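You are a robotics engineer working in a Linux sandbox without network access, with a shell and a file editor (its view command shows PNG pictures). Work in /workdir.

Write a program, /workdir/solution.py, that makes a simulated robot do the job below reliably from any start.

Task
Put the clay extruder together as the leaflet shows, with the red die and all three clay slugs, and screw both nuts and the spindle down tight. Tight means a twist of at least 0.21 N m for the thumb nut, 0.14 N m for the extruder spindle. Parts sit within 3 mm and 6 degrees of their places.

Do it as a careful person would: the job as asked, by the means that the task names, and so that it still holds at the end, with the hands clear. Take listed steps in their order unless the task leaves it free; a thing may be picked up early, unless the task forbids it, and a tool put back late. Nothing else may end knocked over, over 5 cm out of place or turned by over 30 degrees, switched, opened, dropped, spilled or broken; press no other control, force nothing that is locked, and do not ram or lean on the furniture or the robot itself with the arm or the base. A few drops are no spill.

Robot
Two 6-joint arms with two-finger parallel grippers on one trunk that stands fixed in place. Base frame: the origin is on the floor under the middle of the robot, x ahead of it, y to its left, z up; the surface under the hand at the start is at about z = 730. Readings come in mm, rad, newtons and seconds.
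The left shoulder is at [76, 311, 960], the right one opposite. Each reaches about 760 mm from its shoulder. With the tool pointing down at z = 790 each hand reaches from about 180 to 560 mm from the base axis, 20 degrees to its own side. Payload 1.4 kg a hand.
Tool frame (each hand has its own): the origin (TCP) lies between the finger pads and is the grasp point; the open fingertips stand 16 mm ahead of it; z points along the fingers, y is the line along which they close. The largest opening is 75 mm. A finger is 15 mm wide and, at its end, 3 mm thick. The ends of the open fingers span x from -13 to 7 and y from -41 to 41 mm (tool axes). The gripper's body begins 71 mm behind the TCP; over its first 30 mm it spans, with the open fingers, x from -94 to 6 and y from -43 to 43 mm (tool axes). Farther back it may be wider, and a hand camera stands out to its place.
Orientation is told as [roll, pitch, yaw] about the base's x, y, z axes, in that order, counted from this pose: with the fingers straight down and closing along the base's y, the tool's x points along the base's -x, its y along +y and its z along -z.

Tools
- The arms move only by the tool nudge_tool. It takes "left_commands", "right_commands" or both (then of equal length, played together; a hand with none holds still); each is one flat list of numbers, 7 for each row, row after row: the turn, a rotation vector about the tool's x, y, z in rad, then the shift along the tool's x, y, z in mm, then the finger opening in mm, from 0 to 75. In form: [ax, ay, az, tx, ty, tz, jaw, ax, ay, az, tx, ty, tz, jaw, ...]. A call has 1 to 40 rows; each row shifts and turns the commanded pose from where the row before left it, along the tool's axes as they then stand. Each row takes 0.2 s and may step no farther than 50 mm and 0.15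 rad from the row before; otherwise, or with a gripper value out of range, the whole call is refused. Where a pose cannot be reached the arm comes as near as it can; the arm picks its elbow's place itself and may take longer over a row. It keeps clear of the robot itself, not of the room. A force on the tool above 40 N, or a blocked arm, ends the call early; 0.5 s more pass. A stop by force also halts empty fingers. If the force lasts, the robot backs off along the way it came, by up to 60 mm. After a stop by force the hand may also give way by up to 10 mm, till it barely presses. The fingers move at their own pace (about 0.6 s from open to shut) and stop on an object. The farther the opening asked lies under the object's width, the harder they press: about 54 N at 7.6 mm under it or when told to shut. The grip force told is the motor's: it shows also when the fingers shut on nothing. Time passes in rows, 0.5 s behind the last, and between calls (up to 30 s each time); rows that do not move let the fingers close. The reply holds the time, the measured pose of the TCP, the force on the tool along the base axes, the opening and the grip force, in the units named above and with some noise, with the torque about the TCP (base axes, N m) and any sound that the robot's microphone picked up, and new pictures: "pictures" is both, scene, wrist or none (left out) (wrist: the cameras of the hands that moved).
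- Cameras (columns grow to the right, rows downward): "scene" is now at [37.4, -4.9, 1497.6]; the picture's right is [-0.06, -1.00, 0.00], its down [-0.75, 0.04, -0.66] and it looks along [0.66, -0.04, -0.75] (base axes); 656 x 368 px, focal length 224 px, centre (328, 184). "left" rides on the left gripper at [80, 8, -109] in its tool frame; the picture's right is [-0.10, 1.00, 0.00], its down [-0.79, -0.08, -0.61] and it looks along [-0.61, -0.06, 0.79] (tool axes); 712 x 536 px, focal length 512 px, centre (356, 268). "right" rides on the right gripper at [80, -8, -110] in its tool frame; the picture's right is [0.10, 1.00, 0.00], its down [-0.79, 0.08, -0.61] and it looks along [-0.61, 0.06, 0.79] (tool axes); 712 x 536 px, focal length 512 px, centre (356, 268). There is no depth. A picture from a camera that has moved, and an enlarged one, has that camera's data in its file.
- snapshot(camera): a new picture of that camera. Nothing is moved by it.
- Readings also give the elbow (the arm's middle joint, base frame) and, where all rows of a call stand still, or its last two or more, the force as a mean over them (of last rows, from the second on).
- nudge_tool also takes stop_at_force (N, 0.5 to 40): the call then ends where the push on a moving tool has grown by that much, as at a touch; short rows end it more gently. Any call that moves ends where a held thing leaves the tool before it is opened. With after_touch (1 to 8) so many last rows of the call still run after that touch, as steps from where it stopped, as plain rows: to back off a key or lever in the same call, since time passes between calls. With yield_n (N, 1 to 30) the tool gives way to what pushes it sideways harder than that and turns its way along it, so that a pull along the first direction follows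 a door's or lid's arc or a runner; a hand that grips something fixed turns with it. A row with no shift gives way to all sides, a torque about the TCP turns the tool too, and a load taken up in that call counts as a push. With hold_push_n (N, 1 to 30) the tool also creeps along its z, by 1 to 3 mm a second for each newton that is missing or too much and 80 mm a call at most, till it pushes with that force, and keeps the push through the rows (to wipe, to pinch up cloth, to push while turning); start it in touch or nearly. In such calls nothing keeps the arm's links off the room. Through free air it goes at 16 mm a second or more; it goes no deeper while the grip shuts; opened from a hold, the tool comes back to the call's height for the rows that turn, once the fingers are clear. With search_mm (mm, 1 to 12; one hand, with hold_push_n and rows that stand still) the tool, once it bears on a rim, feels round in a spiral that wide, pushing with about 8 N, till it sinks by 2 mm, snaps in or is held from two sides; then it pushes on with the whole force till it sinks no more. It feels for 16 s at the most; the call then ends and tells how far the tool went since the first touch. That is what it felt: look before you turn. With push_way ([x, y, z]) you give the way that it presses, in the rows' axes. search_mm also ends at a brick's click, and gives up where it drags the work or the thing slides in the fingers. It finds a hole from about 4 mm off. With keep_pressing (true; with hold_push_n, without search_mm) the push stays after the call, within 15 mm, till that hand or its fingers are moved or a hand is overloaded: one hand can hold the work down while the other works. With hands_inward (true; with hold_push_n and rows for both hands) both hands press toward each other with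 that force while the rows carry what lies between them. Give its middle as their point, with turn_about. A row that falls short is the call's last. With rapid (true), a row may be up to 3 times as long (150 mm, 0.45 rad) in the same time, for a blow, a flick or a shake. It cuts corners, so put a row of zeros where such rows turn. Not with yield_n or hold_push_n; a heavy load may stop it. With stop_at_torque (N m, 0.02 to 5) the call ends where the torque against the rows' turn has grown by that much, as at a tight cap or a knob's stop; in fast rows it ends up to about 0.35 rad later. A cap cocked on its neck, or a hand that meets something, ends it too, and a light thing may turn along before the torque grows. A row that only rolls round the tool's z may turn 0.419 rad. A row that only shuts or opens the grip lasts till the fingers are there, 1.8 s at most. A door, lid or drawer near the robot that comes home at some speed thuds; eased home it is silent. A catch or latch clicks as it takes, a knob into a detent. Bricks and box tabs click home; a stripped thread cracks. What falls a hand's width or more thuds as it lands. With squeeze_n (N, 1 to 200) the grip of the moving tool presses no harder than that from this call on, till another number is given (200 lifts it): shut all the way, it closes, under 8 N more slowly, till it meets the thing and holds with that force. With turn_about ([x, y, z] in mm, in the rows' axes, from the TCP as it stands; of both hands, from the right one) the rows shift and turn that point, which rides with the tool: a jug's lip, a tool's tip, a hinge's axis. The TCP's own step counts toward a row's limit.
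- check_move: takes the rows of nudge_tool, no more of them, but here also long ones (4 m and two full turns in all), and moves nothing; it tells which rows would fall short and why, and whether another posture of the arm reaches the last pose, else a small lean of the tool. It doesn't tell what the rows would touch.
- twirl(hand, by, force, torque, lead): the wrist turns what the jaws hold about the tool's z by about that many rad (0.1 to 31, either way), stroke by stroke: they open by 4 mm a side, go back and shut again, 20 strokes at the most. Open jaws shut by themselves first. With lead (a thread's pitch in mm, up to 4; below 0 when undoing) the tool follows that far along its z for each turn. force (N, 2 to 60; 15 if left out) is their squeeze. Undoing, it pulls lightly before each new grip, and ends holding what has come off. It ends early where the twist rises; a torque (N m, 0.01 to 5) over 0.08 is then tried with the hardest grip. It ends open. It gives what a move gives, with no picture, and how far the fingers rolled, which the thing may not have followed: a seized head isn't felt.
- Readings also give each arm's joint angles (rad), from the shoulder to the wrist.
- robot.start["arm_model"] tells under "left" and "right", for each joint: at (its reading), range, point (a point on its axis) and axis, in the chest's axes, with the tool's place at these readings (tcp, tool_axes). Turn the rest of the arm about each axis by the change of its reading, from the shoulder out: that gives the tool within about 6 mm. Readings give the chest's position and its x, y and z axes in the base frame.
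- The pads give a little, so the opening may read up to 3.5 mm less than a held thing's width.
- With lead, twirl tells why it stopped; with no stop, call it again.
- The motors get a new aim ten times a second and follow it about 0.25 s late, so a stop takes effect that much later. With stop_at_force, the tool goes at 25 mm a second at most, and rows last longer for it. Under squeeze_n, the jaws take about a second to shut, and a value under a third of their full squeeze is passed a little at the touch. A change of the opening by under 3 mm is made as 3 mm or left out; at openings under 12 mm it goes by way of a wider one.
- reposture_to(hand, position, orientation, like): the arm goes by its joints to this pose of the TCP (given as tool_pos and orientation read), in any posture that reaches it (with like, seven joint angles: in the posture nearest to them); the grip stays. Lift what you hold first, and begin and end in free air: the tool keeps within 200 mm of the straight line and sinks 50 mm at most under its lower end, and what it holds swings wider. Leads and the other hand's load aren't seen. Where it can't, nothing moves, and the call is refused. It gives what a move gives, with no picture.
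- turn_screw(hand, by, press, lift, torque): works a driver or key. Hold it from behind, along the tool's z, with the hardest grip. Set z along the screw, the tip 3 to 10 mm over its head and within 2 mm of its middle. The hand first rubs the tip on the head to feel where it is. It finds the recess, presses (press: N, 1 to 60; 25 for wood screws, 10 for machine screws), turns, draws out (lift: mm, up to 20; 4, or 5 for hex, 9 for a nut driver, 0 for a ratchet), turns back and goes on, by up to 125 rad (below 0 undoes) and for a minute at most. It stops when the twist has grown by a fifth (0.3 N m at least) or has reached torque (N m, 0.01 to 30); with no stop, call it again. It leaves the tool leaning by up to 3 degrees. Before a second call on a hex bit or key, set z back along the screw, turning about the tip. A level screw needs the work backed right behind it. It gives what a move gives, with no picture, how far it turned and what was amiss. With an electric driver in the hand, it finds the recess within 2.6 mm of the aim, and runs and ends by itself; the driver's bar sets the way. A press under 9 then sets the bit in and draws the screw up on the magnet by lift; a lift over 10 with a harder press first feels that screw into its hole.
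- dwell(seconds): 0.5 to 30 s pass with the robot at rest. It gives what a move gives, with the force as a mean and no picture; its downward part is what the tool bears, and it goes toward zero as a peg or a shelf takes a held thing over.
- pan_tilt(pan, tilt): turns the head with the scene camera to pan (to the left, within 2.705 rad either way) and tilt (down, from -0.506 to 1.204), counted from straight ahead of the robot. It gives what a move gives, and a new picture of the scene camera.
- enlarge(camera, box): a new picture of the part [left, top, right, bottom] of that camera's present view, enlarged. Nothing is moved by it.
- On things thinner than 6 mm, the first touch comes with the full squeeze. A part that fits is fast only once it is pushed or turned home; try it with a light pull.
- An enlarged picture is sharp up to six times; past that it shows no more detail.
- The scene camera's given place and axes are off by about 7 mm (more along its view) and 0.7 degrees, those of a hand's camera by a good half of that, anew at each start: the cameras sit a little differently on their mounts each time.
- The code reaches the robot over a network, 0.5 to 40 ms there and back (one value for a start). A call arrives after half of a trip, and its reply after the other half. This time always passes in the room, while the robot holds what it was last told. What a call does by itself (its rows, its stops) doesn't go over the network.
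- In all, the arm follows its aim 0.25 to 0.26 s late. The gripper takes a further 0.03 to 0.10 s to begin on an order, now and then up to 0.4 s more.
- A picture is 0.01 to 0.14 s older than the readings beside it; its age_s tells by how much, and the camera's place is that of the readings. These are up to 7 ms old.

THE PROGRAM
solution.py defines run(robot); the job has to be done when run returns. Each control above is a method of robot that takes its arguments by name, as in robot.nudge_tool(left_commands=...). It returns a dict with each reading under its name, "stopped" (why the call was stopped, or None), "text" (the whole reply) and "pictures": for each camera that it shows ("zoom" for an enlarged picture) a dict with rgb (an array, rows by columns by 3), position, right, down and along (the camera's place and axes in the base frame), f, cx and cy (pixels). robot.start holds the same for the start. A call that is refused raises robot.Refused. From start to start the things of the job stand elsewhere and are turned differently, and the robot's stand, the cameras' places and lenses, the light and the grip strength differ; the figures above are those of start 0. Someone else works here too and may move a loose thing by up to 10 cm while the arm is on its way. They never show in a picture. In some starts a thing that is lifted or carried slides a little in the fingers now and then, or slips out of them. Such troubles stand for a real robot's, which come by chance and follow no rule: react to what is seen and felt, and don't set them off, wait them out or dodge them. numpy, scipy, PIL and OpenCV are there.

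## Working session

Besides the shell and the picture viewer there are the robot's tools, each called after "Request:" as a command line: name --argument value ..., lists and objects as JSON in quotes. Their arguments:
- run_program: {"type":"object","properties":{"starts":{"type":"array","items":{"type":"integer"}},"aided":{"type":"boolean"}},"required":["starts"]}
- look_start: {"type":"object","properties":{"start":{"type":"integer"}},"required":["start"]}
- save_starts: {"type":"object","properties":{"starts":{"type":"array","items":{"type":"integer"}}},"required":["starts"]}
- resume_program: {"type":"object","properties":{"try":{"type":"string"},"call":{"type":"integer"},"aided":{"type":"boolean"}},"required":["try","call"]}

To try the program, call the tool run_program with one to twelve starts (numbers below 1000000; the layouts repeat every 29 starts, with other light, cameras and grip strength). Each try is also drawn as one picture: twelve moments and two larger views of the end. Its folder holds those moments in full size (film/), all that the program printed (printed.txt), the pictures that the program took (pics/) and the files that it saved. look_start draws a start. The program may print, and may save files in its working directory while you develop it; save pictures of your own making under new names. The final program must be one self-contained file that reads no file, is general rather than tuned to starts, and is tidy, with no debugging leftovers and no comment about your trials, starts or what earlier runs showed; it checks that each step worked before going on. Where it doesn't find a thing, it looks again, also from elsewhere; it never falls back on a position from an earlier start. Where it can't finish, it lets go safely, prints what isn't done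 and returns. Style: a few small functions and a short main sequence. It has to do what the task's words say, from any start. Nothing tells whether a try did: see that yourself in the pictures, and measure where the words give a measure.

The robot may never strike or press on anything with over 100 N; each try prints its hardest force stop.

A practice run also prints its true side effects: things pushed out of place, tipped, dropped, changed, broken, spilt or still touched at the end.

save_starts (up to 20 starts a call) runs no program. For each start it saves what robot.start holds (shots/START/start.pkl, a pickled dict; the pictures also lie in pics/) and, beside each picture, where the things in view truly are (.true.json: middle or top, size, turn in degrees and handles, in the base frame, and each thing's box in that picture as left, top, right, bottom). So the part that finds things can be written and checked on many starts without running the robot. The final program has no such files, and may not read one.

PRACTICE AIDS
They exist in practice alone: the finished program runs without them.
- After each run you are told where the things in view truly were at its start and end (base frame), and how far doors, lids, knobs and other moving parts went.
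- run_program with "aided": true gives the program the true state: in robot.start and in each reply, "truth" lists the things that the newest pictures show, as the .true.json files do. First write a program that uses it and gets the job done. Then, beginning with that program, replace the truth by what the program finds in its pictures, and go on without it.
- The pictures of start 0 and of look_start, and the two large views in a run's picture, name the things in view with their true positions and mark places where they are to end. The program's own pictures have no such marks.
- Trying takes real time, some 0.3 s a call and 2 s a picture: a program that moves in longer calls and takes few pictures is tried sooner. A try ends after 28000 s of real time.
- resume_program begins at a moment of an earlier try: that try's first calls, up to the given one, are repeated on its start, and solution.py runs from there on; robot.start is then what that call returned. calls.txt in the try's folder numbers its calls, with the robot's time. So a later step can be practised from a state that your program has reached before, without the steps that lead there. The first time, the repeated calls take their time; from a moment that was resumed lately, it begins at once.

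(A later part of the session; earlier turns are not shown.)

```bash
cd /workdir && wc -l src/*.py dev/*.py && cat src/main.py src/job.py
```

```text
   262 src/arm.py
   113 src/calib.py
   279 src/geom.py
   294 src/job.py
    51 src/kin.py
    71 src/main.py
   118 src/plan.py
    99 src/screw.py
   316 src/survey.py
   198 src/vision.py
    79 dev/common.py
    77 dev/common_old.py
    23 dev/dry.py
     8 dev/exp1.py
    22 dev/exp10.py
    10 dev/exp11.py
     7 dev/exp12.py
    15 dev/exp13.py
    15 dev/exp2.py
    22 dev/exp3.py
    21 dev/exp4.py
    24 dev/exp5.py
    52 dev/exp6.py
    24 dev/exp7.py
    31 dev/exp8.py
    36 dev/exp9.py
    22 dev/feas.py
    21 dev/feas2.py
    21 dev/offline.py
    28 dev/scenes.py
    11 dev/tlook.py
    27 dev/tsurvey.py
  2397 total
from screw import *


# ---------------------------------------------------------------- the job

class Step(collections.namedtuple("Step", "name kind x z depth fall")):
    """A part is let go with its foot at x and z in the stand's axes, depth under the rim of its seat; a slug then falls."""

    @property
    def hover(self):
        return self.depth + 7


STEPS = [
    Step("red die", "die", 0, 53, 4, 0),
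    Step("barrel", "barrel", 0, 57, 10, 0),
    Step("first slug", "slug", 0, 133, 8, 66),
    Step("second slug", "slug", 0, 133, 8, 44),
    Step("third slug", "slug", 0, 133, 8, 22),
    Step("piston", "piston", 0, 133, 8, 0),
    Step("yoke", "yoke", 0, 160, 24, 0),
    Step("first nut", "nut", POST_X, 181.5, 2.5, 0),
    Step("second nut", "nut", -POST_X, 181.5, 2.5, 0),
    Step("spindle", "spindle", 0, 169, 11, 0),
]


def do_step(world, step):
    """Mounts the step's part, unless it is on the stand already, and screws it down if it has a thread."""
    if len(mounted(world)) <= STEPS.index(step) + 1:
        mount(world, step)
        checkpoint(world, 'mounted')
    if step.kind in THREADS:
        screw_down(world, mounted(world)[-1], step)


def persist(world, action, *arguments, tries=6):
    """Does something; when it goes wrong, clears the hands and starts over."""
    for attempt in range(tries):
        try:
            for arm in world.arms if attempt else ():
                withdraw(arm)
            return action(world, *arguments)
        except (Trouble, world.robot.Refused) as trouble:
            last = trouble
            log('TROUBLE', trouble); print(world.robot.n, str(trouble)[:100])
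    raise Trouble(str(last))


def clear_hands(world):
    for arm in world.arms:
        arm.park()


def run(robot, world=None, first=0):
    todo = STEPS[first:]
    try:
        if not world:
            world = World(robot)
            persist(world, prepare)
        while todo:
            checkpoint(world, todo[0].name)
            persist(world, do_step, todo[0])
            todo.pop(0)
    except Trouble as trouble:
        print(f"Not done: {', '.join(step.name for step in todo)} ({trouble}).")
    try:
        persist(world, clear_hands)
    except Trouble as trouble:
        print(f"The hands aren't clear ({trouble}).")
    world.head.view(mounted(world)[0].points); print(report(world))
from plan import *


# ---------------------------------------------------------------- taking, carrying and putting down

def apart(A, B):
    """How far two poses are apart, in mm and in degrees."""
    step = gap(A, B)
    return np.array([norm(step[:3]), norm(step[3:]) / DEG])


def see_load(arm, view):
    """Corrects where the load sits in the fingers."""
    held, pad, axes = arm.held, (arm.tool @ PAD)[:3, 3], arm.tool[:3, :3]
    found = fit([view], [held], spread_of([2.5, 0.5, 2.5], [0.7, 4, 0.7], axes), arm.world.things, pivot=pad)
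    if found.score < 0.7:
        wide = fit([view], [held], spread_of([6, 1, 6], [3, 15, 3], axes), arm.world.things, pivot=pad)
        found = wide if wide.score > found.score + 0.1 else found
    log('  load', round(found.score, 2), gap(pose(pad), found.move @ pose(pad)) @ np.kron(np.eye(2), axes) / [1, 1, 1, DEG, DEG, DEG])
    if found.score < 0.35:
        raise Trouble(f"the {held.kind} isn't in the fingers as it should be")
    arm.load.pose = inv(arm.tool) @ found.move @ held.pose


def approach(arm, part, way):
    """Brings the open hand before a part and looks again. Tells whether all is as planned."""
    world, planned, opening = arm.world, part.at(part.pose), GRIPS[part.kind].width + 14
    arm.other.park()
    arm.set_jaw(opening)
    arm.travel(arm.joints(backed(part.pose @ way.grip, way.back)))
    if way.back > LOOK_FROM:
        arm.glide(backed(part.pose @ way.grip, LOOK_FROM), 10)
    score, seen = close_fit(world, arm.view(part.points, 25), part)
    if score < 0.42:
        world.things.remove(part)
        world.mirages.append(part)
        raise Trouble(f"the {part.kind} isn't where it was")
    before = world.things
    update(world, known=[part])
    moved = set(world.things) - set(before)
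    part.pose = twin(part.kind, seen, part.pose)
    log('  seen', versus(world, part), 'shift', part.middle - planned.middle, apart(part.pose, planned.pose), 'moved', [t.kind for t in moved])
    if moved and not ways_out(arm, (planned.pose @ way.grip)[None], opening, LOOK_FROM, [part])[0][0]:
        return False
    return norm(part.middle - planned.middle) < 10 and apart(part.pose, planned.pose)[1] < 8


def grasp(arm, part, way):
    """Shuts the fingers on a part that they stand before, and lifts it."""
    grip, tool = GRIPS[part.kind], part.pose @ way.grip
    arm.glide(backed(tool, 12))
    arm.glide(tool, 4)
    arm.settle(tool)
    log('  miss', gap(arm.tool, tool)[:3])
    arm.set_jaw(0, squeeze_n=grip.squeeze)
    if not -7 < arm.opening - grip.width < 3:
        raise Trouble(f"the fingers didn't close on the {part.kind}")
    arm.world.things.remove(part)
    arm.load = Thing(part.kind, inv(arm.tool) @ part.pose, resting=False)
    arm.load.pose[1, 3] -= (inv(arm.tool) @ tool @ PAD)[1, 3]
    arm.glide(shifted(arm.tool, 30 * Z), 6)
    see_load(arm, arm.view(arm.held.points, 15))
    log('  held', versus(arm.world, arm.held))


def tool_for(arm, place, like):
    """The tool pose near the given one that holds the load at a place."""
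    return twin(arm.load.kind, place, like @ arm.load.pose) @ inv(arm.load.pose)


def way_to(arm, place, hover):
    """The best way to put the load at a place, as it sits in the fingers now."""
    grips = turn(Z, spins(arm.load.kind)) @ inv(arm.load.pose)
    return best_ways(arm, arm.load.kind, shifted(place, 2 * Z), grips[None], arm.opening + 5, 30, [arm.other], hover - 2)[0]


def bring(arm, place, way, hover):
    """Carries the load to hover over a place."""
    if not way.merit:
        raise Trouble(f"the {arm.load.kind} can't be put there with this grip")
    arm.travel(arm.joints(backed(shifted(place @ way.grip, hover * Z), way.back)))
    see_load(arm, arm.view(arm.held.points, 15))
    arm.glide(shifted(tool_for(arm, place, place @ way.grip), hover * Z), 8)


def let_go(arm, back):
    """Opens the fingers and backs off. Gives the part that they held."""
    part, here = Thing(arm.load.kind, arm.held.pose), arm.tool
    arm.load = None
    arm.world.things.append(part)
    arm.set_jaw(arm.opening + 6)
    arm.glide(backed(here, back), 6)
    return part


def put_down(arm, rest):
    """Lays the load on the board."""
    way = way_to(arm, rest, 15)
    bring(arm, rest, way, 15)
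    arm.glide(shifted(tool_for(arm, rest, arm.tool), -Z), 3)
    let_go(arm, way.back)


def fetch(world, kind, goal, hover):
    """Takes a part with a grip that lets it be put at the goal, if need be by way of another place. Gives the arm."""
    for _ in range(6):
        parts = [t for t in world.things if t.kind == kind and t.resting]
        if not parts:
            raise Trouble(f"the {kind} isn't to be found")
        choice, rest = best(choose(world, part, goal, hover) for part in parts), None
        if choice.merit < 0.4:
            merit, *relay = max((choose_relay(world, part, goal, hover) for part in parts), key=lambda f: f[0])
            log('  relay', choice.merit, merit)
            choice, rest = relay if merit > choice.merit + 0.15 else (choice, None)
        if not choice.arm:
            raise Trouble(f"no hand can take the {kind}")
        log('FETCH', versus(world, choice.part), choice.arm.name, round(choice.merit, 2), choice.way.back, 'pitch', round(np.arctan2(-choice.way.grip[2, 0], -choice.way.grip[2, 2]) / DEG), rest is not None and rest[:3, 3])
        if approach(*choice[1:]):
            grasp(*choice[1:])
            if rest is None:
                return choice.arm
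            put_down(choice.arm, rest)
            survey(world, [kind], looks=3)
    raise Trouble(f"the {kind} can't be got hold of")


def withdraw(arm):
    """Gets a hand out from among the things, and its load onto the board."""
    arm.set_jaw(0 if arm.load else max(arm.jaw, arm.opening + 6))
    if arm.clearance(arm.q[None], load=arm.load, enough=20)[0] < 15:
        back = -arm.tool[:3, 2]
        paths = [arm.joints(shifted(arm.tool, np.outer(range(4, 41, 4), unit(way)))) for way in (Z, back, Z + back)]
        arm.drive(max(paths, key=lambda q: min(arm.clearance(q, load=arm.load).min(), 100 * joint_room(q).min())))
    if arm.load:
        arm.other.park()
        rests = free_rests(arm.world, arm.load.kind)[:25]
        put_down(arm, max(rests, key=lambda rest: min(way_to(arm, rest, 15).merit, 1)))


# ---------------------------------------------------------------- mounting a part on the stand

def near_points(things, place, radius):
    points = np.concatenate([t.points for t in things])
    return points[norm(points - place) < radius]


def telling(sight, things, others, direction, place, radius):
    """How well the edges that a camera sees near a place show a shift in this direction."""
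    points, tangents, weights = visible_edges(sight, things, others)
    across = unit(np.cross(tangents, points - sight.eye)) @ direction
    return (weights * across ** 2 * (norm(points - place) < radius)).sum()


def watch(arm, part, seat, depth):
    """Sends a free hand to where its camera best sees a part shift against its seat in the direction depth."""
    world, foot = arm.world, part.pose[:3, 3]
    group = [t for t in mounted(world) if t is not part]
    loose = [t for t in world.all_but(part, *group) if t.kind not in SUPPORTS]
    if arm.jaw < OPEN:
        arm.park()
        arm.set_jaw(OPEN)
    choices = np.r_[[arm.q], viewpoints(arm, (foot + seat) / 2, 200, 380, 35)]
    lines = arm.camera_at(choices)[:, :3, 3] - foot
    promise = 2 * norm(np.cross(unit(lines), depth)) - norm(lines) / 1000 - norm((choices - arm.q) * TRAVEL) / 3000

    def worth(i):
        sight = arm.sight(choices[i])
        seen = min(telling(sight, [part], group + loose, depth, foot, 60), telling(sight, group, loose + [part], depth, seat, 70))
        return promise[i] + np.log(min(seen, 60) + 0.1) + 0.3 * (i == 0)

    chosen = max([0, *np.argsort(-promise)[:120:3]], key=worth)
    log('  watch', len(choices), chosen, round(promise[chosen], 2), round(np.exp(worth(chosen) - promise[chosen])), lines[chosen])
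    if chosen:
        arm.travel(choices[chosen], margin=30)


def anchor(world, view, part, place):
    """Corrects a picture's camera pose by the stand, leaving a part aside. Tells whether enough of the stand shows."""
    group, spread = [t for t in mounted(world) if t is not part], spread_of(2, 0.4)
    found = fit([view], group, spread, [part, *world.all_but(part, *group)], pivot=place)
    doubt = np.linalg.eigvalsh(inv(found.firmness + inv(spread) ** 2)[:3, :3]) ** 0.5
    log('  anchor', view.owner.name, round(found.score, 2), gap(pose(place), found.move @ pose(place)) / [1, 1, 1, DEG, DEG, DEG], doubt)
    if found.score < 0.45 or doubt[1] > 0.5:
        return False
    view.move(inv(found.move))
    return True


def second_view(arm, first, part, seat):
    """Two pictures of a part at its seat from different sides, both tied to the stand; the first one is on offer."""
    world = arm.world
    views = [first] if anchor(world, first, part, seat) else []
    for _ in range(4):
        watch(arm.other, part, seat, unit(seat - (views or [first])[-1].eye))
        view = arm.other.view(np.r_[part.points, near_points(mounted(world), seat, 70)])
        if anchor(world, view, part, seat):
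            views.append(view)
        if len(views) == 2:
            return views
    raise Trouble("the stand isn't where it was")


def sight_load(arm, seat):
    """Where the load truly is against the stand."""
    world = arm.world
    view = arm.view(np.r_[arm.held.points, near_points(mounted(world), seat[:3, 3], 70)])
    see_load(arm, view)
    views = second_view(arm, view, arm.held, seat[:3, 3])
    tool = view.pose @ inv(arm.mount)
    pad, held = (tool @ PAD)[:3, 3], arm.load.at(tool @ arm.load.pose)
    found = fit(views, [held], spread_of(2, [0.7, 2, 0.7], tool[:3, :3]), world.things, pivot=pad)
    log('  load2', round(found.score, 2), gap(pose(pad), found.move @ pose(pad)) @ np.kron(np.eye(2), tool[:3, :3]) / [1, 1, 1, DEG, DEG, DEG], 'OFF', offset(held.kind, seat, found.move @ held.pose), true_off(world, held.kind, seat))
    if found.score < 0.4:
        raise Trouble(f"the {held.kind} isn't in the fingers as it should be")
    return found.move @ held.pose


def sight_part(arm, part):
    """How well a part on the stand shows at its pose, and where it truly is."""
    world, seat = arm.world, part.pose[:3, 3]
    views = second_view(arm, arm.view(np.r_[part.points, near_points(mounted(world), seat, 70)]), part, seat)
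    found = fit(views, [part], spread_of(1.5, [2, 2, 20 if part.kind == "spindle" else 1]), world.all_but(part))
    log('  part', round(found.score, 2), 'OFF', offset(part.kind, part.pose, found.move @ part.pose), true_off(world, part.kind, part.pose))
    return found.score, found.move @ part.pose


def offset(kind, seat, seen):
    """How far a part is beside its seat and over it (mm), and how far it is turned from it (degrees)."""
    step = gap(twin(kind, seat, seen), seen)
    return np.array([norm(step[:2]), step[2], norm(step[3:]) / DEG])


def line_up(arm, seat, hover):
    """Gets the load right over its seat. Gives the tool pose at which it will sit there."""
    for _ in range(3):
        seen = sight_load(arm, seat)
        tool = twin(arm.load.kind, seat, seen) @ inv(seen) @ arm.tool
        if (offset(arm.load.kind, seat, seen)[::2] < [3, 2]).all():
            break
        arm.glide(shifted(tool, hover * Z), 4)
    return tool


def lower(arm, tool, step, feeling):
    """Lowers the load into its seat. Where it is caught on the rim, it stops, or feels round for the way in."""
    def height():
        log('  lower', gap(tool, arm.tool) / [1, 1, 1, DEG, DEG, DEG], arm.reading("wrist_force"))
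        return gap(tool, arm.tool)[2]

    for attempt in range(4):
        if attempt == 0 or norm(gap(tool, arm.tool)[:2]) > 0.7:
            arm.glide(shifted(tool, (step.depth + 2) * Z), 2)
            height()
    arm.glide(shifted(tool, (step.depth - 6) * Z), 1.5)
    if height() > step.depth - 1.5 and feeling:
        arm.play(np.zeros((2, 6)), hold_push_n=5, search_mm=3, push_way=(-arm.told[2, :3]).tolist())
        arm.aim = arm.told
    if height() < step.depth - 1.5 and step.depth > 6:
        arm.glide(shifted(arm.aimed, (-(0 if step.fall else 3) - gap(tool, arm.aimed)[2]) * Z), 2, touching=True)
    arm.glide(shifted(arm.aimed, np.clip(height() - gap(tool, arm.aimed)[2] - 1.5, 0, 5) * Z), touching=True)


def insert(arm, seat, step):
    """Puts the hovering load into its seat."""
    for attempt in range(5):
        tool = line_up(arm, seat, step.hover)
        lower(arm, tool, step, feeling=attempt > 0 and not step.fall)
        off = offset(step.kind, seat, sight_load(arm, seat))
        if (off < [2, min(step.depth - 1.2, 3), 3.5]).all():
            return
        arm.glide(shifted(arm.aimed, (step.hover - gap(tool, arm.aimed)[2]) * Z), 3, touching=True)
    raise Trouble(f"the {step.kind} doesn't go into its place")


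def mount(world, step):
    """Takes a part and puts it in its place on the stand."""
    def seat():
        return world.one("stand").pose @ pose((step.x, 0, step.z))

    survey(world, [step.kind], looks=0 if any(t.kind == step.kind and t.resting for t in world.things) else 8)
    arm = fetch(world, step.kind, seat(), step.hover)
    checkpoint(world, 'taken')
    way = way_to(arm, seat(), step.hover)
    bring(arm, seat(), way, step.hover)
    insert(arm, seat(), step)
    part = let_go(arm, way.back)
    part.pose, part.resting = twin(step.kind, seat(), part.pose), False
    score, seen = sight_part(arm, part)
    if step.fall and score < 0.45:
        part.pose = shifted(part.pose, -step.fall * Z)
    elif step.fall or score < 0.4 or (offset(step.kind, seat(), seen) > [2, 1.8, 4]).any():
        part.resting = True
        part.pose = close_fit(world, arm.view(part.points, 25), part)[1]
        raise Trouble(f"the {step.kind} doesn't sit in its place")
```

```bash
cd /workdir && cat src/geom.py src/kin.py src/arm.py
```

```text
import collections
import functools
import itertools

import cv2
import numpy as np
from scipy.spatial import ConvexHull
from scipy.spatial.transform import Rotation

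X, Y, Z = np.eye(3)
DEG = np.pi / 180


class Trouble(Exception):
    """A step did not work."""


# ---------------------------------------------------------------- poses (4 x 4 matrices; mm, rad)

def norm(v):
    return np.linalg.norm(v, axis=-1)


def unit(v):
    return v / np.maximum(norm(v), 1e-9)[..., None]


def rot(vector):
    return Rotation.from_rotvec(np.reshape(vector, (-1, 3))).as_matrix().reshape(np.shape(vector) + (3,))


def rotvec(matrix):
    return Rotation.from_matrix(np.reshape(matrix, (-1, 3, 3))).as_rotvec().reshape(np.shape(matrix)[:-1])


def pose(place=(0, 0, 0), axes=np.eye(3)):
    """One pose, or a stack of them from stacks of places and axes."""
    T = np.zeros(np.broadcast_shapes(np.shape(place)[:-1], np.shape(axes)[:-2]) + (4, 4))
    T[..., :3, :3], T[..., :3, 3], T[..., 3, 3] = axes, place, 1
    return T


def inv(T):
    return np.linalg.inv(T)


def apply(T, points):
    if T.ndim == 2:
        return np.asarray(points) @ T[:3, :3].T + T[:3, 3]
    return points @ T[..., :3, :3].swapaxes(-1, -2) + T[..., None, :3, 3]


def shifted(T, by):
    return pose(by) @ T


def motion(step, pivot=np.zeros(3)):
    """The motion that turns by step[3:] about the pivot and shifts by step[:3]."""
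    R = rot(step[..., 3:])
    return pose(pivot + step[..., :3] - R @ pivot, R)


def gap(A, B):
    """The shift and the turn that take pose A to pose B."""
    return np.concatenate([B[..., :3, 3] - A[..., :3, 3], rotvec(B[..., :3, :3] @ A[..., :3, :3].swapaxes(-1, -2))], -1)


def between(A, B, share):
    return motion(np.multiply.outer(share, gap(A, B)), A[:3, 3]) @ A


def swing(a, b):
    """The shortest turn that takes direction a to direction b."""
    return rot(unit(np.cross(a, b)) * np.arccos(np.clip(unit(a) @ unit(b), -1, 1)))


def turn(axis, angle, place=(0, 0, 0)):
    return pose(place, rot(np.multiply.outer(angle, axis)))


def tilt(T):
    return np.arccos(np.clip(T[2, 2], -1, 1))


def heading(v):
    return np.arctan2(v[..., 1], v[..., 0])


# ---------------------------------------------------------------- shapes

class Solid:
    """An upright box (size is a pair) or cylinder (size is its diameter), with bevels, bores or six flutes."""

    def __init__(self, size, low, high, x=0.0, bevel=(0, 0), bore=0.0, mouth=0.0, bores_at=(0.0,), flutes=0.0):
        self.half, self.low, self.high, self.x, self.flutes = np.array(size) / 2, low, high, x, flutes
        self.bevel, self.bore, self.mouth, self.bores_at = bevel, bore / 2, mouth, bores_at if bore else ()

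    def distance(self, p):
        x, y = p[..., 0] - self.x, p[..., 1]
        side = np.maximum(abs(x) - self.half[0], abs(y) - self.half[1]) if self.half.ndim else np.hypot(x, y) - self.half
        if self.flutes:
            side = side + self.flutes * np.sin(3 * np.arctan2(y, x)) ** 2
        below, above = self.low - p[..., 2], p[..., 2] - self.high
        d = np.maximum(np.maximum(side, below), above)
        d = np.maximum(d, (side + np.maximum(below + self.bevel[0], above + self.bevel[1])) * 0.7071)
        for at in self.bores_at:
            inside = self.bore - np.hypot(x - at, y)
            d = np.maximum(d, np.maximum(inside, (inside + self.mouth + above) * 0.7071))
        return d

    def ring(self, half, at, inset, z):
        if np.ndim(half):
            corners = (half - inset) * [[1, 1], [-1, 1], [-1, -1], [1, -1]]
        else:
            a = np.linspace(0, 2 * np.pi, 48 if half > 9 else 24, endpoint=False)[:, None]
            corners = (half - inset - self.flutes * np.sin(3 * a) ** 2) * np.c_[np.cos(a), np.sin(a)]
        return np.insert(corners + [self.x + at, 0], 2, z, axis=1)

    def edges(self):
        """For each edge: its two ends and the normals of the two faces that meet there."""
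        under, over = self.bevel
        walls = [(self.half, 0, 1, [(under, self.low), (0, self.low + under), (0, self.high - over), (over, self.high)])]
        walls += [(self.bore, at, -1, [(-self.mouth, self.high), (0, self.high - self.mouth), (0, self.low)]) for at in self.bores_at]
        rows = []
        for half, at, way, profile in walls:
            rings = np.array([self.ring(half, at, inset, z) for inset, z in dict.fromkeys(profile)])
            after = np.roll(rings, -1, axis=1)
            faces = unit(np.cross(after[:-1] - rings[:-1], rings[1:] - rings[:-1]))
            lid = np.broadcast_to(way * Z, rings[:1].shape)
            rows.append(np.stack([rings, after, np.r_[-lid, faces], np.r_[faces, lid]], 2))
            if way > 0:
                rows.append(np.stack([rings[:-1], rings[1:], np.roll(faces, 1, axis=1), faces], 2))
        return np.concatenate([r.reshape(-1, 4, 3) for r in rows])


class Hull:
    """The convex solid round some corner points."""

    def __init__(self, corners):
        self.hull = ConvexHull(corners)
        self.planes = np.unique(self.hull.equations.round(5), axis=0)

    def distance(self, p):
        return (p @ self.planes[:, :3].T + self.planes[:, 3]).max(-1)

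    def edges(self):
        h = self.hull
        return np.array([[*h.points[np.delete(h.simplices[i], k)], h.equations[i, :3], h.equations[j, :3]]
                         for i, around in enumerate(h.neighbors) for k, j in enumerate(around)
                         if i < j and h.equations[i, :3] @ h.equations[j, :3] < 0.9999])


class Shape:
    """Solids joined into one body, with sample points along its edges."""

    def __init__(self, *solids, spacing=3.0, shaded=0.0):
        """Edges lower than shaded drown in the shadow of a body that stands on something."""
        self.solids, self.shaded = solids, shaded
        edges = np.concatenate([s.edges() for s in solids])
        length = norm(edges[:, 1] - edges[:, 0])
        count = np.maximum(np.round(length / spacing).astype(int), 1)
        along = np.concatenate([(np.arange(n) + 0.5) / n for n in count])[:, None]
        a, b, face1, face2 = np.repeat(edges, count, axis=0).transpose(1, 0, 2)
        points = a + along * (b - a)
        bare = np.minimum(self.distance(points + 0.4 * face1 - 0.1 * face2),
                          self.distance(points + 0.4 * face2 - 0.1 * face1)) > 0
        self.points, self.tangents, self.face1, self.face2, self.lengths = (
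            v[bare] for v in (points, unit(b - a), face1, face2, np.repeat(length / count, count)))
        self.bend = np.arccos(np.clip((self.face1 * self.face2).sum(1), -1, 1))
        self.middle = (points.min(0) + points.max(0)) / 2
        self.radius = norm(points - self.middle).max()
        self.spacing = spacing

    def balls(self):
        """Centres and radii of balls that fill the body out to its edges."""
        step = 2 * self.spacing
        rim = self.points[np.unique(np.round(self.points / step), axis=0, return_index=True)[1]]
        grid = np.stack(np.meshgrid(*map(np.arange, self.points.min(0), self.points.max(0), [step / 2] * 3)), -1).reshape(-1, 3)
        depth = -self.distance(grid)
        inner, free = [], depth > 0
        while free.any():
            inner.append(np.argmax(depth * free))
            free &= norm(grid - grid[inner[-1]]) > max(0.8 * depth[inner[-1]], step)
        return np.r_[rim, grid[inner]], np.r_[np.zeros(len(rim)), depth[inner]]

    def distance(self, p):
        return np.min([s.distance(p) for s in self.solids], axis=0)

    def hides(self, points, eye, depth=0.15):
        """Which points lie behind this body as seen from the eye (all in its own axes)."""
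        ray = unit(eye - points)
        nearest = ((self.middle - points) * ray).sum(1)
        miss = norm(points + nearest[:, None] * ray - self.middle)
        t, end = np.maximum(nearest - self.radius, 0), np.minimum(nearest + self.radius, norm(eye - points) - 20)
        hidden = np.zeros(len(points), bool)
        live = np.flatnonzero((miss < self.radius) & (t < end))
        while len(live):
            d = self.distance(points[live] + t[live, None] * ray[live])
            hidden[live] = d < -depth
            t[live] += np.maximum(d, 1.0)
            live = live[~hidden[live] & (t[live] < end[live])]
        return hidden


class Thing:
    """A shape at a pose."""

    def __init__(self, kind, T, shape=None, resting=True):
        self.kind, self.pose, self.shape, self.resting = kind, T, shape or SHAPES[kind], resting

    def at(self, T):
        return Thing(self.kind, T, self.shape, self.resting)

    def in_the_air(self):
        return Thing(self.kind, self.pose, self.shape, False)

    @property
    def middle(self):
        return apply(self.pose, self.shape.middle)

    @property
    def points(self):
        return apply(self.pose, self.shape.points)

    def distance(self, points):
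        return self.shape.distance(apply(inv(self.pose), points))

    def hides(self, points, eye, depth=0.15):
        back = inv(self.pose)
        return self.shape.hides(apply(back, points), apply(back, eye), depth)


# ---------------------------------------------------------------- the parts and the robot's hand

TABLE_Z = 730.0
PLATE = 12.0  # the thickness of the board and of the stand's foot
POST_X = 56.0


def stand_half(side):
    x = side * POST_X
    return [Solid((27, 31), 12, 55.7, x), Solid((16, 25.8), 45.7, 55.7, side * 38), Solid(15, 55.7, 160, x),
            Solid(7.8, 160, 182, x), Solid(6.7, 182, 184, x, bevel=(0, 0.7))]


SHAPES = {
    "board": Shape(Solid((660, 220), 0, PLATE), spacing=8, shaded=1),
    "table": Shape(Solid((900, 1600), -30, 0), spacing=200),
    "clutter": Shape(Solid((700, 1200), 0, 200), spacing=200),
    "wall": Shape(Solid((2000, 200), 0, 1500), spacing=1000),
    "leaflet": Shape(Hull([(x, y, z) for x, z in ((0, 0), (186, 265), (193, 0)) for y in (-211, 211)]),
                     Hull([(0.7 * z + x, y, z) for x in (-1, 1) for y in (-155, -51) for z in (9, 63)]), spacing=12),
    "holder": Shape(Solid(44, 0, 34, bore=13.5, mouth=1.5), shaded=1),
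    "stand": Shape(Solid((155.6, 103.4), 0, PLATE), Solid(70, 45, 53, bore=33.8), Solid(70, 53, 57, bore=47, mouth=1),
                   *stand_half(-1), *stand_half(1), shaded=3),
    "die": Shape(Solid(46, 0, 14, bevel=(1.2, 1.2)), shaded=2),
    "barrel": Shape(Solid(55, 0, 10, bore=47), Solid(55, 10, 84, bore=40, mouth=1.9), shaded=2),
    "slug": Shape(Solid(38, 0, 22, bevel=(1.1, 1.1)), shaded=2),
    "piston": Shape(Solid(39, 0, 10, bevel=(1, 1)), Solid(22, 10, 23, bevel=(0, 1)), shaded=1.5),
    "yoke": Shape(Solid((144, 29.8), 0.2, 13.9, bore=9.3, bores_at=(-POST_X, POST_X)),
                  Solid(26, 13.9, 20, bore=13.2, mouth=1.2), shaded=1),
    "nut": Shape(Solid(19.6, 0, 4.7), Solid(29.7, 4.7, 19, bevel=(0.9, 1.8)), shaded=4),
    "spindle": Shape(Solid(9.9, 0, 15, bevel=(1, 0)), Solid(11.9, 15, 85.5), Solid(45.7, 85.5, 101, bevel=(0.7, 3), flutes=2.75)),
}
SHAPES["green die"] = SHAPES["yellow die"] = SHAPES["die"]

FINGER_SECTIONS = [(15.5, -6.5, 3), (-12.6, -28.5, 7.4), (-36, -52, 17), (-45, -68, 21), (-51, -88, 24), (-60, -88, 24)]  # z, far x, thickness


def finger(side):
    return Shape(*(Hull([(x, side * y, z) for z, far, thick in pair for x in (far, 7.2) for y in (0, thick)])
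                   for pair in zip(FINGER_SECTIONS, FINGER_SECTIONS[1:])), spacing=5)


FINGERS = {side: finger(side) for side in (-1, 1)}
PALM = Shape(Solid((101, 86), -88, -62, -43.5), Solid((24, 30), -108, -88, -82), Solid(60, -170, -88, -44), spacing=6)
CAMERA = Shape(Hull(apply(turn(Y, -38 * DEG, (86, 0, -117)), list(itertools.product((-10, 10), (-19, 19), (-10, 10))))),
               Solid((90, 26), -122, -112, 30), spacing=4)
from geom import *


# ---------------------------------------------------------------- the arm's kinematics

DOWN = np.diag([-1.0, 1.0, -1.0])
JOINT_LOW = np.array([-2.583, -1.536, 0.30, -1.536, 0.035, -2.059])
JOINT_HIGH = np.array([3.019, 2.059, 3.054, 1.536, 3.107, 2.059])
WRIST_TO_TOOL = pose((-44, 0, -166.3), DOWN)
UPPER_ARM = Shape(Solid((76, 76), -70, 305), spacing=10)
FOREARM = Shape(Hull([(x, y, z + rise) for x, rise in ((-40, 0), (60, 55), (280, 60)) for y in (-40, 40) for z in (-38, 38)]), spacing=10)
WRIST = Shape(Solid((70, 70), -110, 30), Solid((60, 64), -106, -42, 55), spacing=8)
TRUNK = Thing("robot", np.eye(4), Shape(Solid((330, 840), 600, 1000), spacing=100))


def shoulder(side):
    return np.array([60.0, 300.0 * side, 960.0])


def links(side, q):
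    """The poses of upper arm, forearm, wrist and tool at these joint angles."""
    q = np.moveaxis(q, -1, 0)
    upper = turn(Z, q[0], shoulder(side)) @ turn(Y, q[1], (20, 0, 0))
    fore = upper @ turn(Y, q[2] - np.pi / 2, (0, 0, 264))
    wrist = fore @ turn(Y, q[3] - np.pi / 2, (245, 0, 60))
    return upper, fore, wrist, wrist @ turn(X, np.pi / 2 - q[4], (0, 0, -74)) @ turn(Z, -q[5]) @ WRIST_TO_TOOL


def joints_for(side, tool):
    """The joint angles for a tool pose; out of reach, the elbow's angle falls below its limit."""
    hand = tool @ inv(WRIST_TO_TOOL)
    x, y, z = np.moveaxis(hand[..., :3, 3] - shoulder(side), -1, 0)
    swivel = np.arctan2(y, x)
    M = turn(Z, -swivel) @ hand
    pitch = np.arctan2(M[..., 0, 2], M[..., 2, 2])
    out, up = np.hypot(x, y) - 20 + 74 * np.sin(pitch), z + 74 * np.cos(pitch)
    span, upper, fore = np.hypot(out, up), 264, np.hypot(245, 60)
    lift = np.arctan2(out, up) - np.arccos(np.clip((upper ** 2 + span ** 2 - fore ** 2) / (2 * upper * span), -1, 1))
    elbow = np.arctan2(60, 245) + np.arccos(np.clip((span ** 2 - upper ** 2 - fore ** 2) / (2 * upper * fore), -1, 1))
    return np.stack([swivel, lift, elbow, pitch + np.pi - lift - elbow, np.arccos(np.clip(-M[..., 1, 2], -1, 1)),
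                     -np.arctan2(M[..., 1, 0], M[..., 1, 1])], -1)


def joint_room(q):
    """How far the joints are from their limits (rad); the elbow needs more, as the arm goes weak when stretched."""
    return np.minimum((q - JOINT_LOW) * [1, 1, 0.4, 1, 1, 1], JOINT_HIGH - q).min(-1)


def hand_parts(tool, opening):
    """The shapes of a hand, with their poses."""
    return [(FINGERS[side], tool @ pose((0, side * opening / 2, 0))) for side in (-1, 1)] + [(PALM, tool), (CAMERA, tool)]
from kin import *
from vision import *


# ---------------------------------------------------------------- the robot and what it knows of the room

OPEN = 75.0
TRAVEL = np.array([450.0, 450, 350, 220, 220, 130])  # about how far the hand moves for a rad of each joint


class World:
    """The robot's newest readings and the things around it."""

    def __init__(self, robot):
        self.robot, self.readings = robot, robot.start
        self.things, self.mirages = [Thing("table", pose((600, 0, TABLE_Z)))], []
        self.rng = np.random.default_rng(0)
        self.head, self.arms = Head(self), [Arm(self, "left", 1), Arm(self, "right", -1)]

    def call(self, control, **arguments):
        reply = getattr(self.robot, control)(**arguments)
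        if "left_tool_pos" in reply:
            self.readings = reply
        return reply

    def one(self, kind):
        return next(t for t in self.things if t.kind == kind)

    def all_but(self, *things):
        return [t for t in self.things if t not in things]

    def robot_parts(self, without=None):
        return [part for arm in self.arms if arm is not without for part in arm.parts(arm.q)]

    def picture(self, camera, box):
        if box:
            return self.call("enlarge", camera=camera, box=box)["pictures"]["zoom"]
        return self.call("snapshot", camera=camera)["pictures"][camera]


def clearance(parts, things, count, enough=60.0):
    """The least gap between the parts (shapes, each with a stack of count poses) and the things."""
    gaps = np.full(count, enough)
    for shape, poses in parts:
        middles = apply(poses, shape.middle[None])[:, 0]
        for thing in things:
            near = np.flatnonzero(thing.distance(middles) - shape.radius < np.where(gaps < -5, -np.inf, gaps))
            if len(near):
                centres, radii = shape.balls
                distance = thing.shape.distance(apply(inv(thing.pose) @ poses[near], centres))
                gaps[near] = np.minimum(gaps[near], (distance - radii).min(1))
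    return gaps


class Head:
    """The scene camera."""
    ERRORS = np.r_[7, 7, 9, np.full(3, 0.7 * DEG)]

    def __init__(self, world):
        self.world, self.errors, self.lens = world, np.zeros(6), world.readings["pictures"]["scene"]

    def camera_at(self, told, errors):
        return told @ motion(errors * self.ERRORS)

    def sight(self):
        return Sight(self.lens, self.camera_at(told_pose(self.lens), self.errors), self.world.robot_parts())

    def view(self, points=None, margin=10):
        """A picture of everything, or a close one of some points."""
        picture = self.world.picture("scene", points is not None and self.sight().box(points, margin))
        return View(picture, self, told_pose(picture), self.world.robot_parts())

    def mosaic(self, points):
        """One sharp picture of a wide area, pieced together from enlargements."""
        self.lens = self.world.picture("scene", None)
        sight = self.sight()
        tile, (low, high) = sight.size // 4, np.reshape(sight.box(points, 0), (2, 2))
        counts = -((low - high) // tile)
        corner = np.clip((low + high - counts * tile) // 2, 0, sight.size - counts * tile)
        boxes = [corner + tile * [[i, j], [i + 1, j + 1]] for j in range(counts[1]) for i in range(counts[0])]
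        pictures = [self.world.picture("scene", box.ravel().tolist()) for box in boxes]
        tiles = [exposed_like(p["rgb"], self.lens["rgb"][top:bottom, left:right]) for p, ((left, top), (right, bottom)) in zip(pictures, boxes)]
        picture = dict(pictures[0], rgb=np.vstack([np.hstack(row) for row in np.split(np.array(tiles), counts[1])]))
        return View(picture, self, told_pose(picture), self.world.robot_parts())


class Arm:
    """One arm. Its poses are true ones: the errors of its base, joints and hand are allowed for."""
    ERRORS = np.r_[4, 4, 4, np.array([0.7, 1, 0.7, 1, 1, 1, 2, 2, 3]) * DEG, 2, 2, 2, np.full(3, DEG)]

    def __init__(self, world, name, side):
        self.world, self.name, self.side, self.errors, self.load = world, name, side, np.zeros(18), None
        self.lens, self.jaw, self.aim = world.readings["pictures"][name], min(self.opening, OPEN), self.told
        self.mount = inv(self.told) @ told_pose(self.lens)

    @property
    def other(self):
        return next(arm for arm in self.world.arms if arm is not self)

    @property
    def held(self):
        return self.load.at(self.tool @ self.load.pose)

    def reading(self, what):
        return np.array(self.world.readings[f"{self.name}_{what}"], float)

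    @property
    def opening(self):
        return float(self.reading("opening"))

    @property
    def told(self):
        return pose(self.reading("tool_pos"), Rotation.from_euler("xyz", self.reading("orientation")).as_matrix() @ DOWN)

    @property
    def q(self):
        return joints_for(self.side, self.told)

    @property
    def tool(self):
        return self.links_at(self.q)[3]

    @property
    def aimed(self):
        return self.links_at(joints_for(self.side, self.aim))[3]

    def corrections(self, errors=None):
        e = (self.errors if errors is None else errors) * self.ERRORS
        return motion(e[..., :6], shoulder(self.side)), e[..., 6:12], motion(e[..., 12:])

    def links_at(self, q, errors=None):
        base, offsets, tip = self.corrections(errors)
        upper, fore, wrist, tool = links(self.side, q + offsets)
        return base @ upper, base @ fore, base @ wrist, base @ tool @ tip

    def joints(self, tool):
        base, offsets, tip = self.corrections()
        return joints_for(self.side, inv(base) @ tool @ inv(tip)) - offsets

    def camera_at(self, q, errors=None):
        return self.links_at(q, errors)[3] @ self.mount

    def parts(self, q):
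        *limbs, tool = self.links_at(q)
        return [Thing("robot", T, shape) for shape, T in [*zip((UPPER_ARM, FOREARM, WRIST), limbs), *hand_parts(tool, self.opening)]]

    def sight(self, q):
        return Sight(self.lens, self.camera_at(q), self.parts(q) + self.world.robot_parts(without=self))

    def view(self, points=None, margin=10):
        """A picture of everything, or a close one of some points."""
        picture = self.world.picture(self.name, points is not None and self.sight(self.q).box(points, margin))
        return View(picture, self, self.q, self.world.robot_parts())

    def clearance(self, q, opening=None, load=None, ignore=(), enough=60.0):
        """For a stack of joint angles: the least gap to the things and to the rest of the robot."""
        upper, fore, wrist, tool = self.links_at(q)
        hand = hand_parts(tool, self.opening if opening is None else opening) + ([(load.shape, tool @ load.pose)] if load else [])
        things = [TRUNK] + self.world.all_but(*ignore)
        if self.other not in ignore:
            things += self.other.parts(self.other.q) + ([self.other.held] if self.other.load else [])
        own = [(shape, inv(upper) @ T) for shape, T in hand]
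        return np.minimum(clearance(hand + [(WRIST, wrist), (FOREARM, fore)], things, len(q), enough),
                          clearance(own, [Thing("robot", np.eye(4), UPPER_ARM)], len(q), enough))

    def play(self, rows, **options):
        """Plays rows of shifts and turns. Tells why they were cut short, if they were."""
        commands = np.insert(rows, 6, self.jaw, axis=1).ravel().tolist()
        reply = self.world.call("nudge_tool", **{f"{self.name}_commands": commands}, **options)
        if self.load and self.opening < 12:
            kind, self.load, self.aim = self.load.kind, None, self.told
            raise Trouble(f"the {kind} slipped out of the fingers")
        return reply["stopped"] or "out of reach" in reply["text"] and "out of reach"

    def drive(self, path, touching=False, **stops):
        """Plays one row for each of these joint angles. Tells whether none of the stops came first.

        A free hand counts from where it stands, which takes up the sag of the joints; one that touches
        something counts from its last aim, so that its push doesn't pile up."""
        aims = np.r_[[self.aim if touching else self.told], links(self.side, np.asarray(path))[3]]
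        while norm(gap(*aims[:2])[3:]) > 0.149:
            aims = np.insert(aims, 1, between(*aims[:2], 0.5), axis=0)
        steps = inv(aims[:-1]) @ aims[1:]
        rows = np.c_[rotvec(steps[:, :3, :3]), steps[:, :3, 3]]
        for first in range(0, len(rows), 40):
            if why := self.play(rows[first:first + 40], **stops):
                self.aim = self.told
                if not stops:
                    raise Trouble(f"the {self.name} arm was stopped: {why}")
                return False
        self.aim = aims[-1]
        return True

    def glide(self, target, pace=12.0, touching=False):
        """Goes straight to the target, by pace mm a row."""
        start = self.aimed if touching else self.tool
        step = gap(start, target)
        count = int(max(norm(step[:3]), 200 * norm(step[3:])) / pace) + 1
        path = self.joints(between(start, target, np.arange(1, count + 1) / count))
        if joint_room(path).min() < -0.02:
            raise Trouble("the hand can't get there")
        self.drive(path, touching)

    def settle(self, target, within=1.0):
        """Takes up what the soft joints have left of a move."""
        for _ in range(3):
            miss = gap(self.tool, target)
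            if max(norm(miss[:3]), 70 * norm(miss[3:])) < within:
                break
            self.glide(target)

    def set_jaw(self, opening, **options):
        self.jaw = float(np.clip(opening, 0, OPEN))
        self.play(np.zeros((1, 6)), **options)

    def route(self, goal, margin):
        """Corners of a way to these joint angles that keeps the margin, as far as its ends allow."""
        ends = np.array([self.q, goal])
        end_gaps = self.clearance(ends, load=self.load) - 1

        def advance(a, b):
            """How far the straight way from a to b is free, and whether it is so all along."""
            q = np.linspace(a, b, int(norm((b - a) * TRAVEL) / 12) + 2)
            wanted = np.minimum((end_gaps + 0.1 * norm((q[:, None] - ends) * TRAVEL)).min(1), margin - 1)
            blocked = np.flatnonzero(self.clearance(q[1:], load=self.load, enough=margin) < wanted[1:])
            return (q[max(blocked[0] - 2, 0)], False) if len(blocked) else (b, True)

        def grow(tree, toward):
            branch = min(tree, key=lambda branch: norm((branch[-1] - toward) * TRAVEL))
            reached, whole = advance(branch[-1], toward)
            tree.append(branch + [reached])
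            return whole

        rng, count, trees = self.world.rng, 500, ([[ends[0]]], [[ends[1]]])
        bases = self.links_at(np.linspace(*ends, 5)[rng.choice([0, 0, 1, 2, 3, 4, 4], count)])[3]
        moves = rng.normal([-40, 0, 90], [60, 50, 60], (count, 3)) * rng.uniform(0.2, 1.5, (count, 1))
        vias = self.joints(pose(moves) @ bases @ pose(axes=rot(rng.normal(size=(count, 3)) * 0.2)))
        for turn_, via in enumerate([goal, *vias[joint_room(vias) > 0.05]]):
            grow(trees[turn_ % 2], via)
            if grow(trees[1 - turn_ % 2], trees[turn_ % 2][-1][-1]):
                corners, rest = [ends[0]], trees[0][-1][1:-1] + trees[1][-1][::-1]
                while rest:
                    far = next((i for i in range(len(rest) - 1, 0, -1) if advance(corners[-1], rest[i])[1]), 0)
                    corners, rest = corners + [rest[far]], rest[far + 1:]
                return corners
        raise Trouble("there is no free way for the arm")

    def travel(self, goal, margin=20.0):
        """Goes round the things to these joint angles."""
        corners, path = self.route(goal, margin), []
        for a, b in zip(corners, corners[1:]):
            tools = links(self.side, np.linspace(a, b, 11))[3]
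            steps = gap(tools[:-1], tools[1:])
            count = int(10 * max(norm(steps[:, :3]).max() / 30, norm(steps[:, 3:]).max() / 0.12)) + 1
            path += [*np.linspace(a, b, count + 1)[1:], b]
        self.drive(path)

    def park(self):
        """Goes up and aside, out of the way of the head's view and of the other arm."""
        place = (270, 425 * self.side, 1000)
        if norm(self.tool[:3, 3] - place) > 20:
            self.travel(self.joints(turn(Z, 30 * DEG * self.side, place) @ pose(axes=DOWN)))
```

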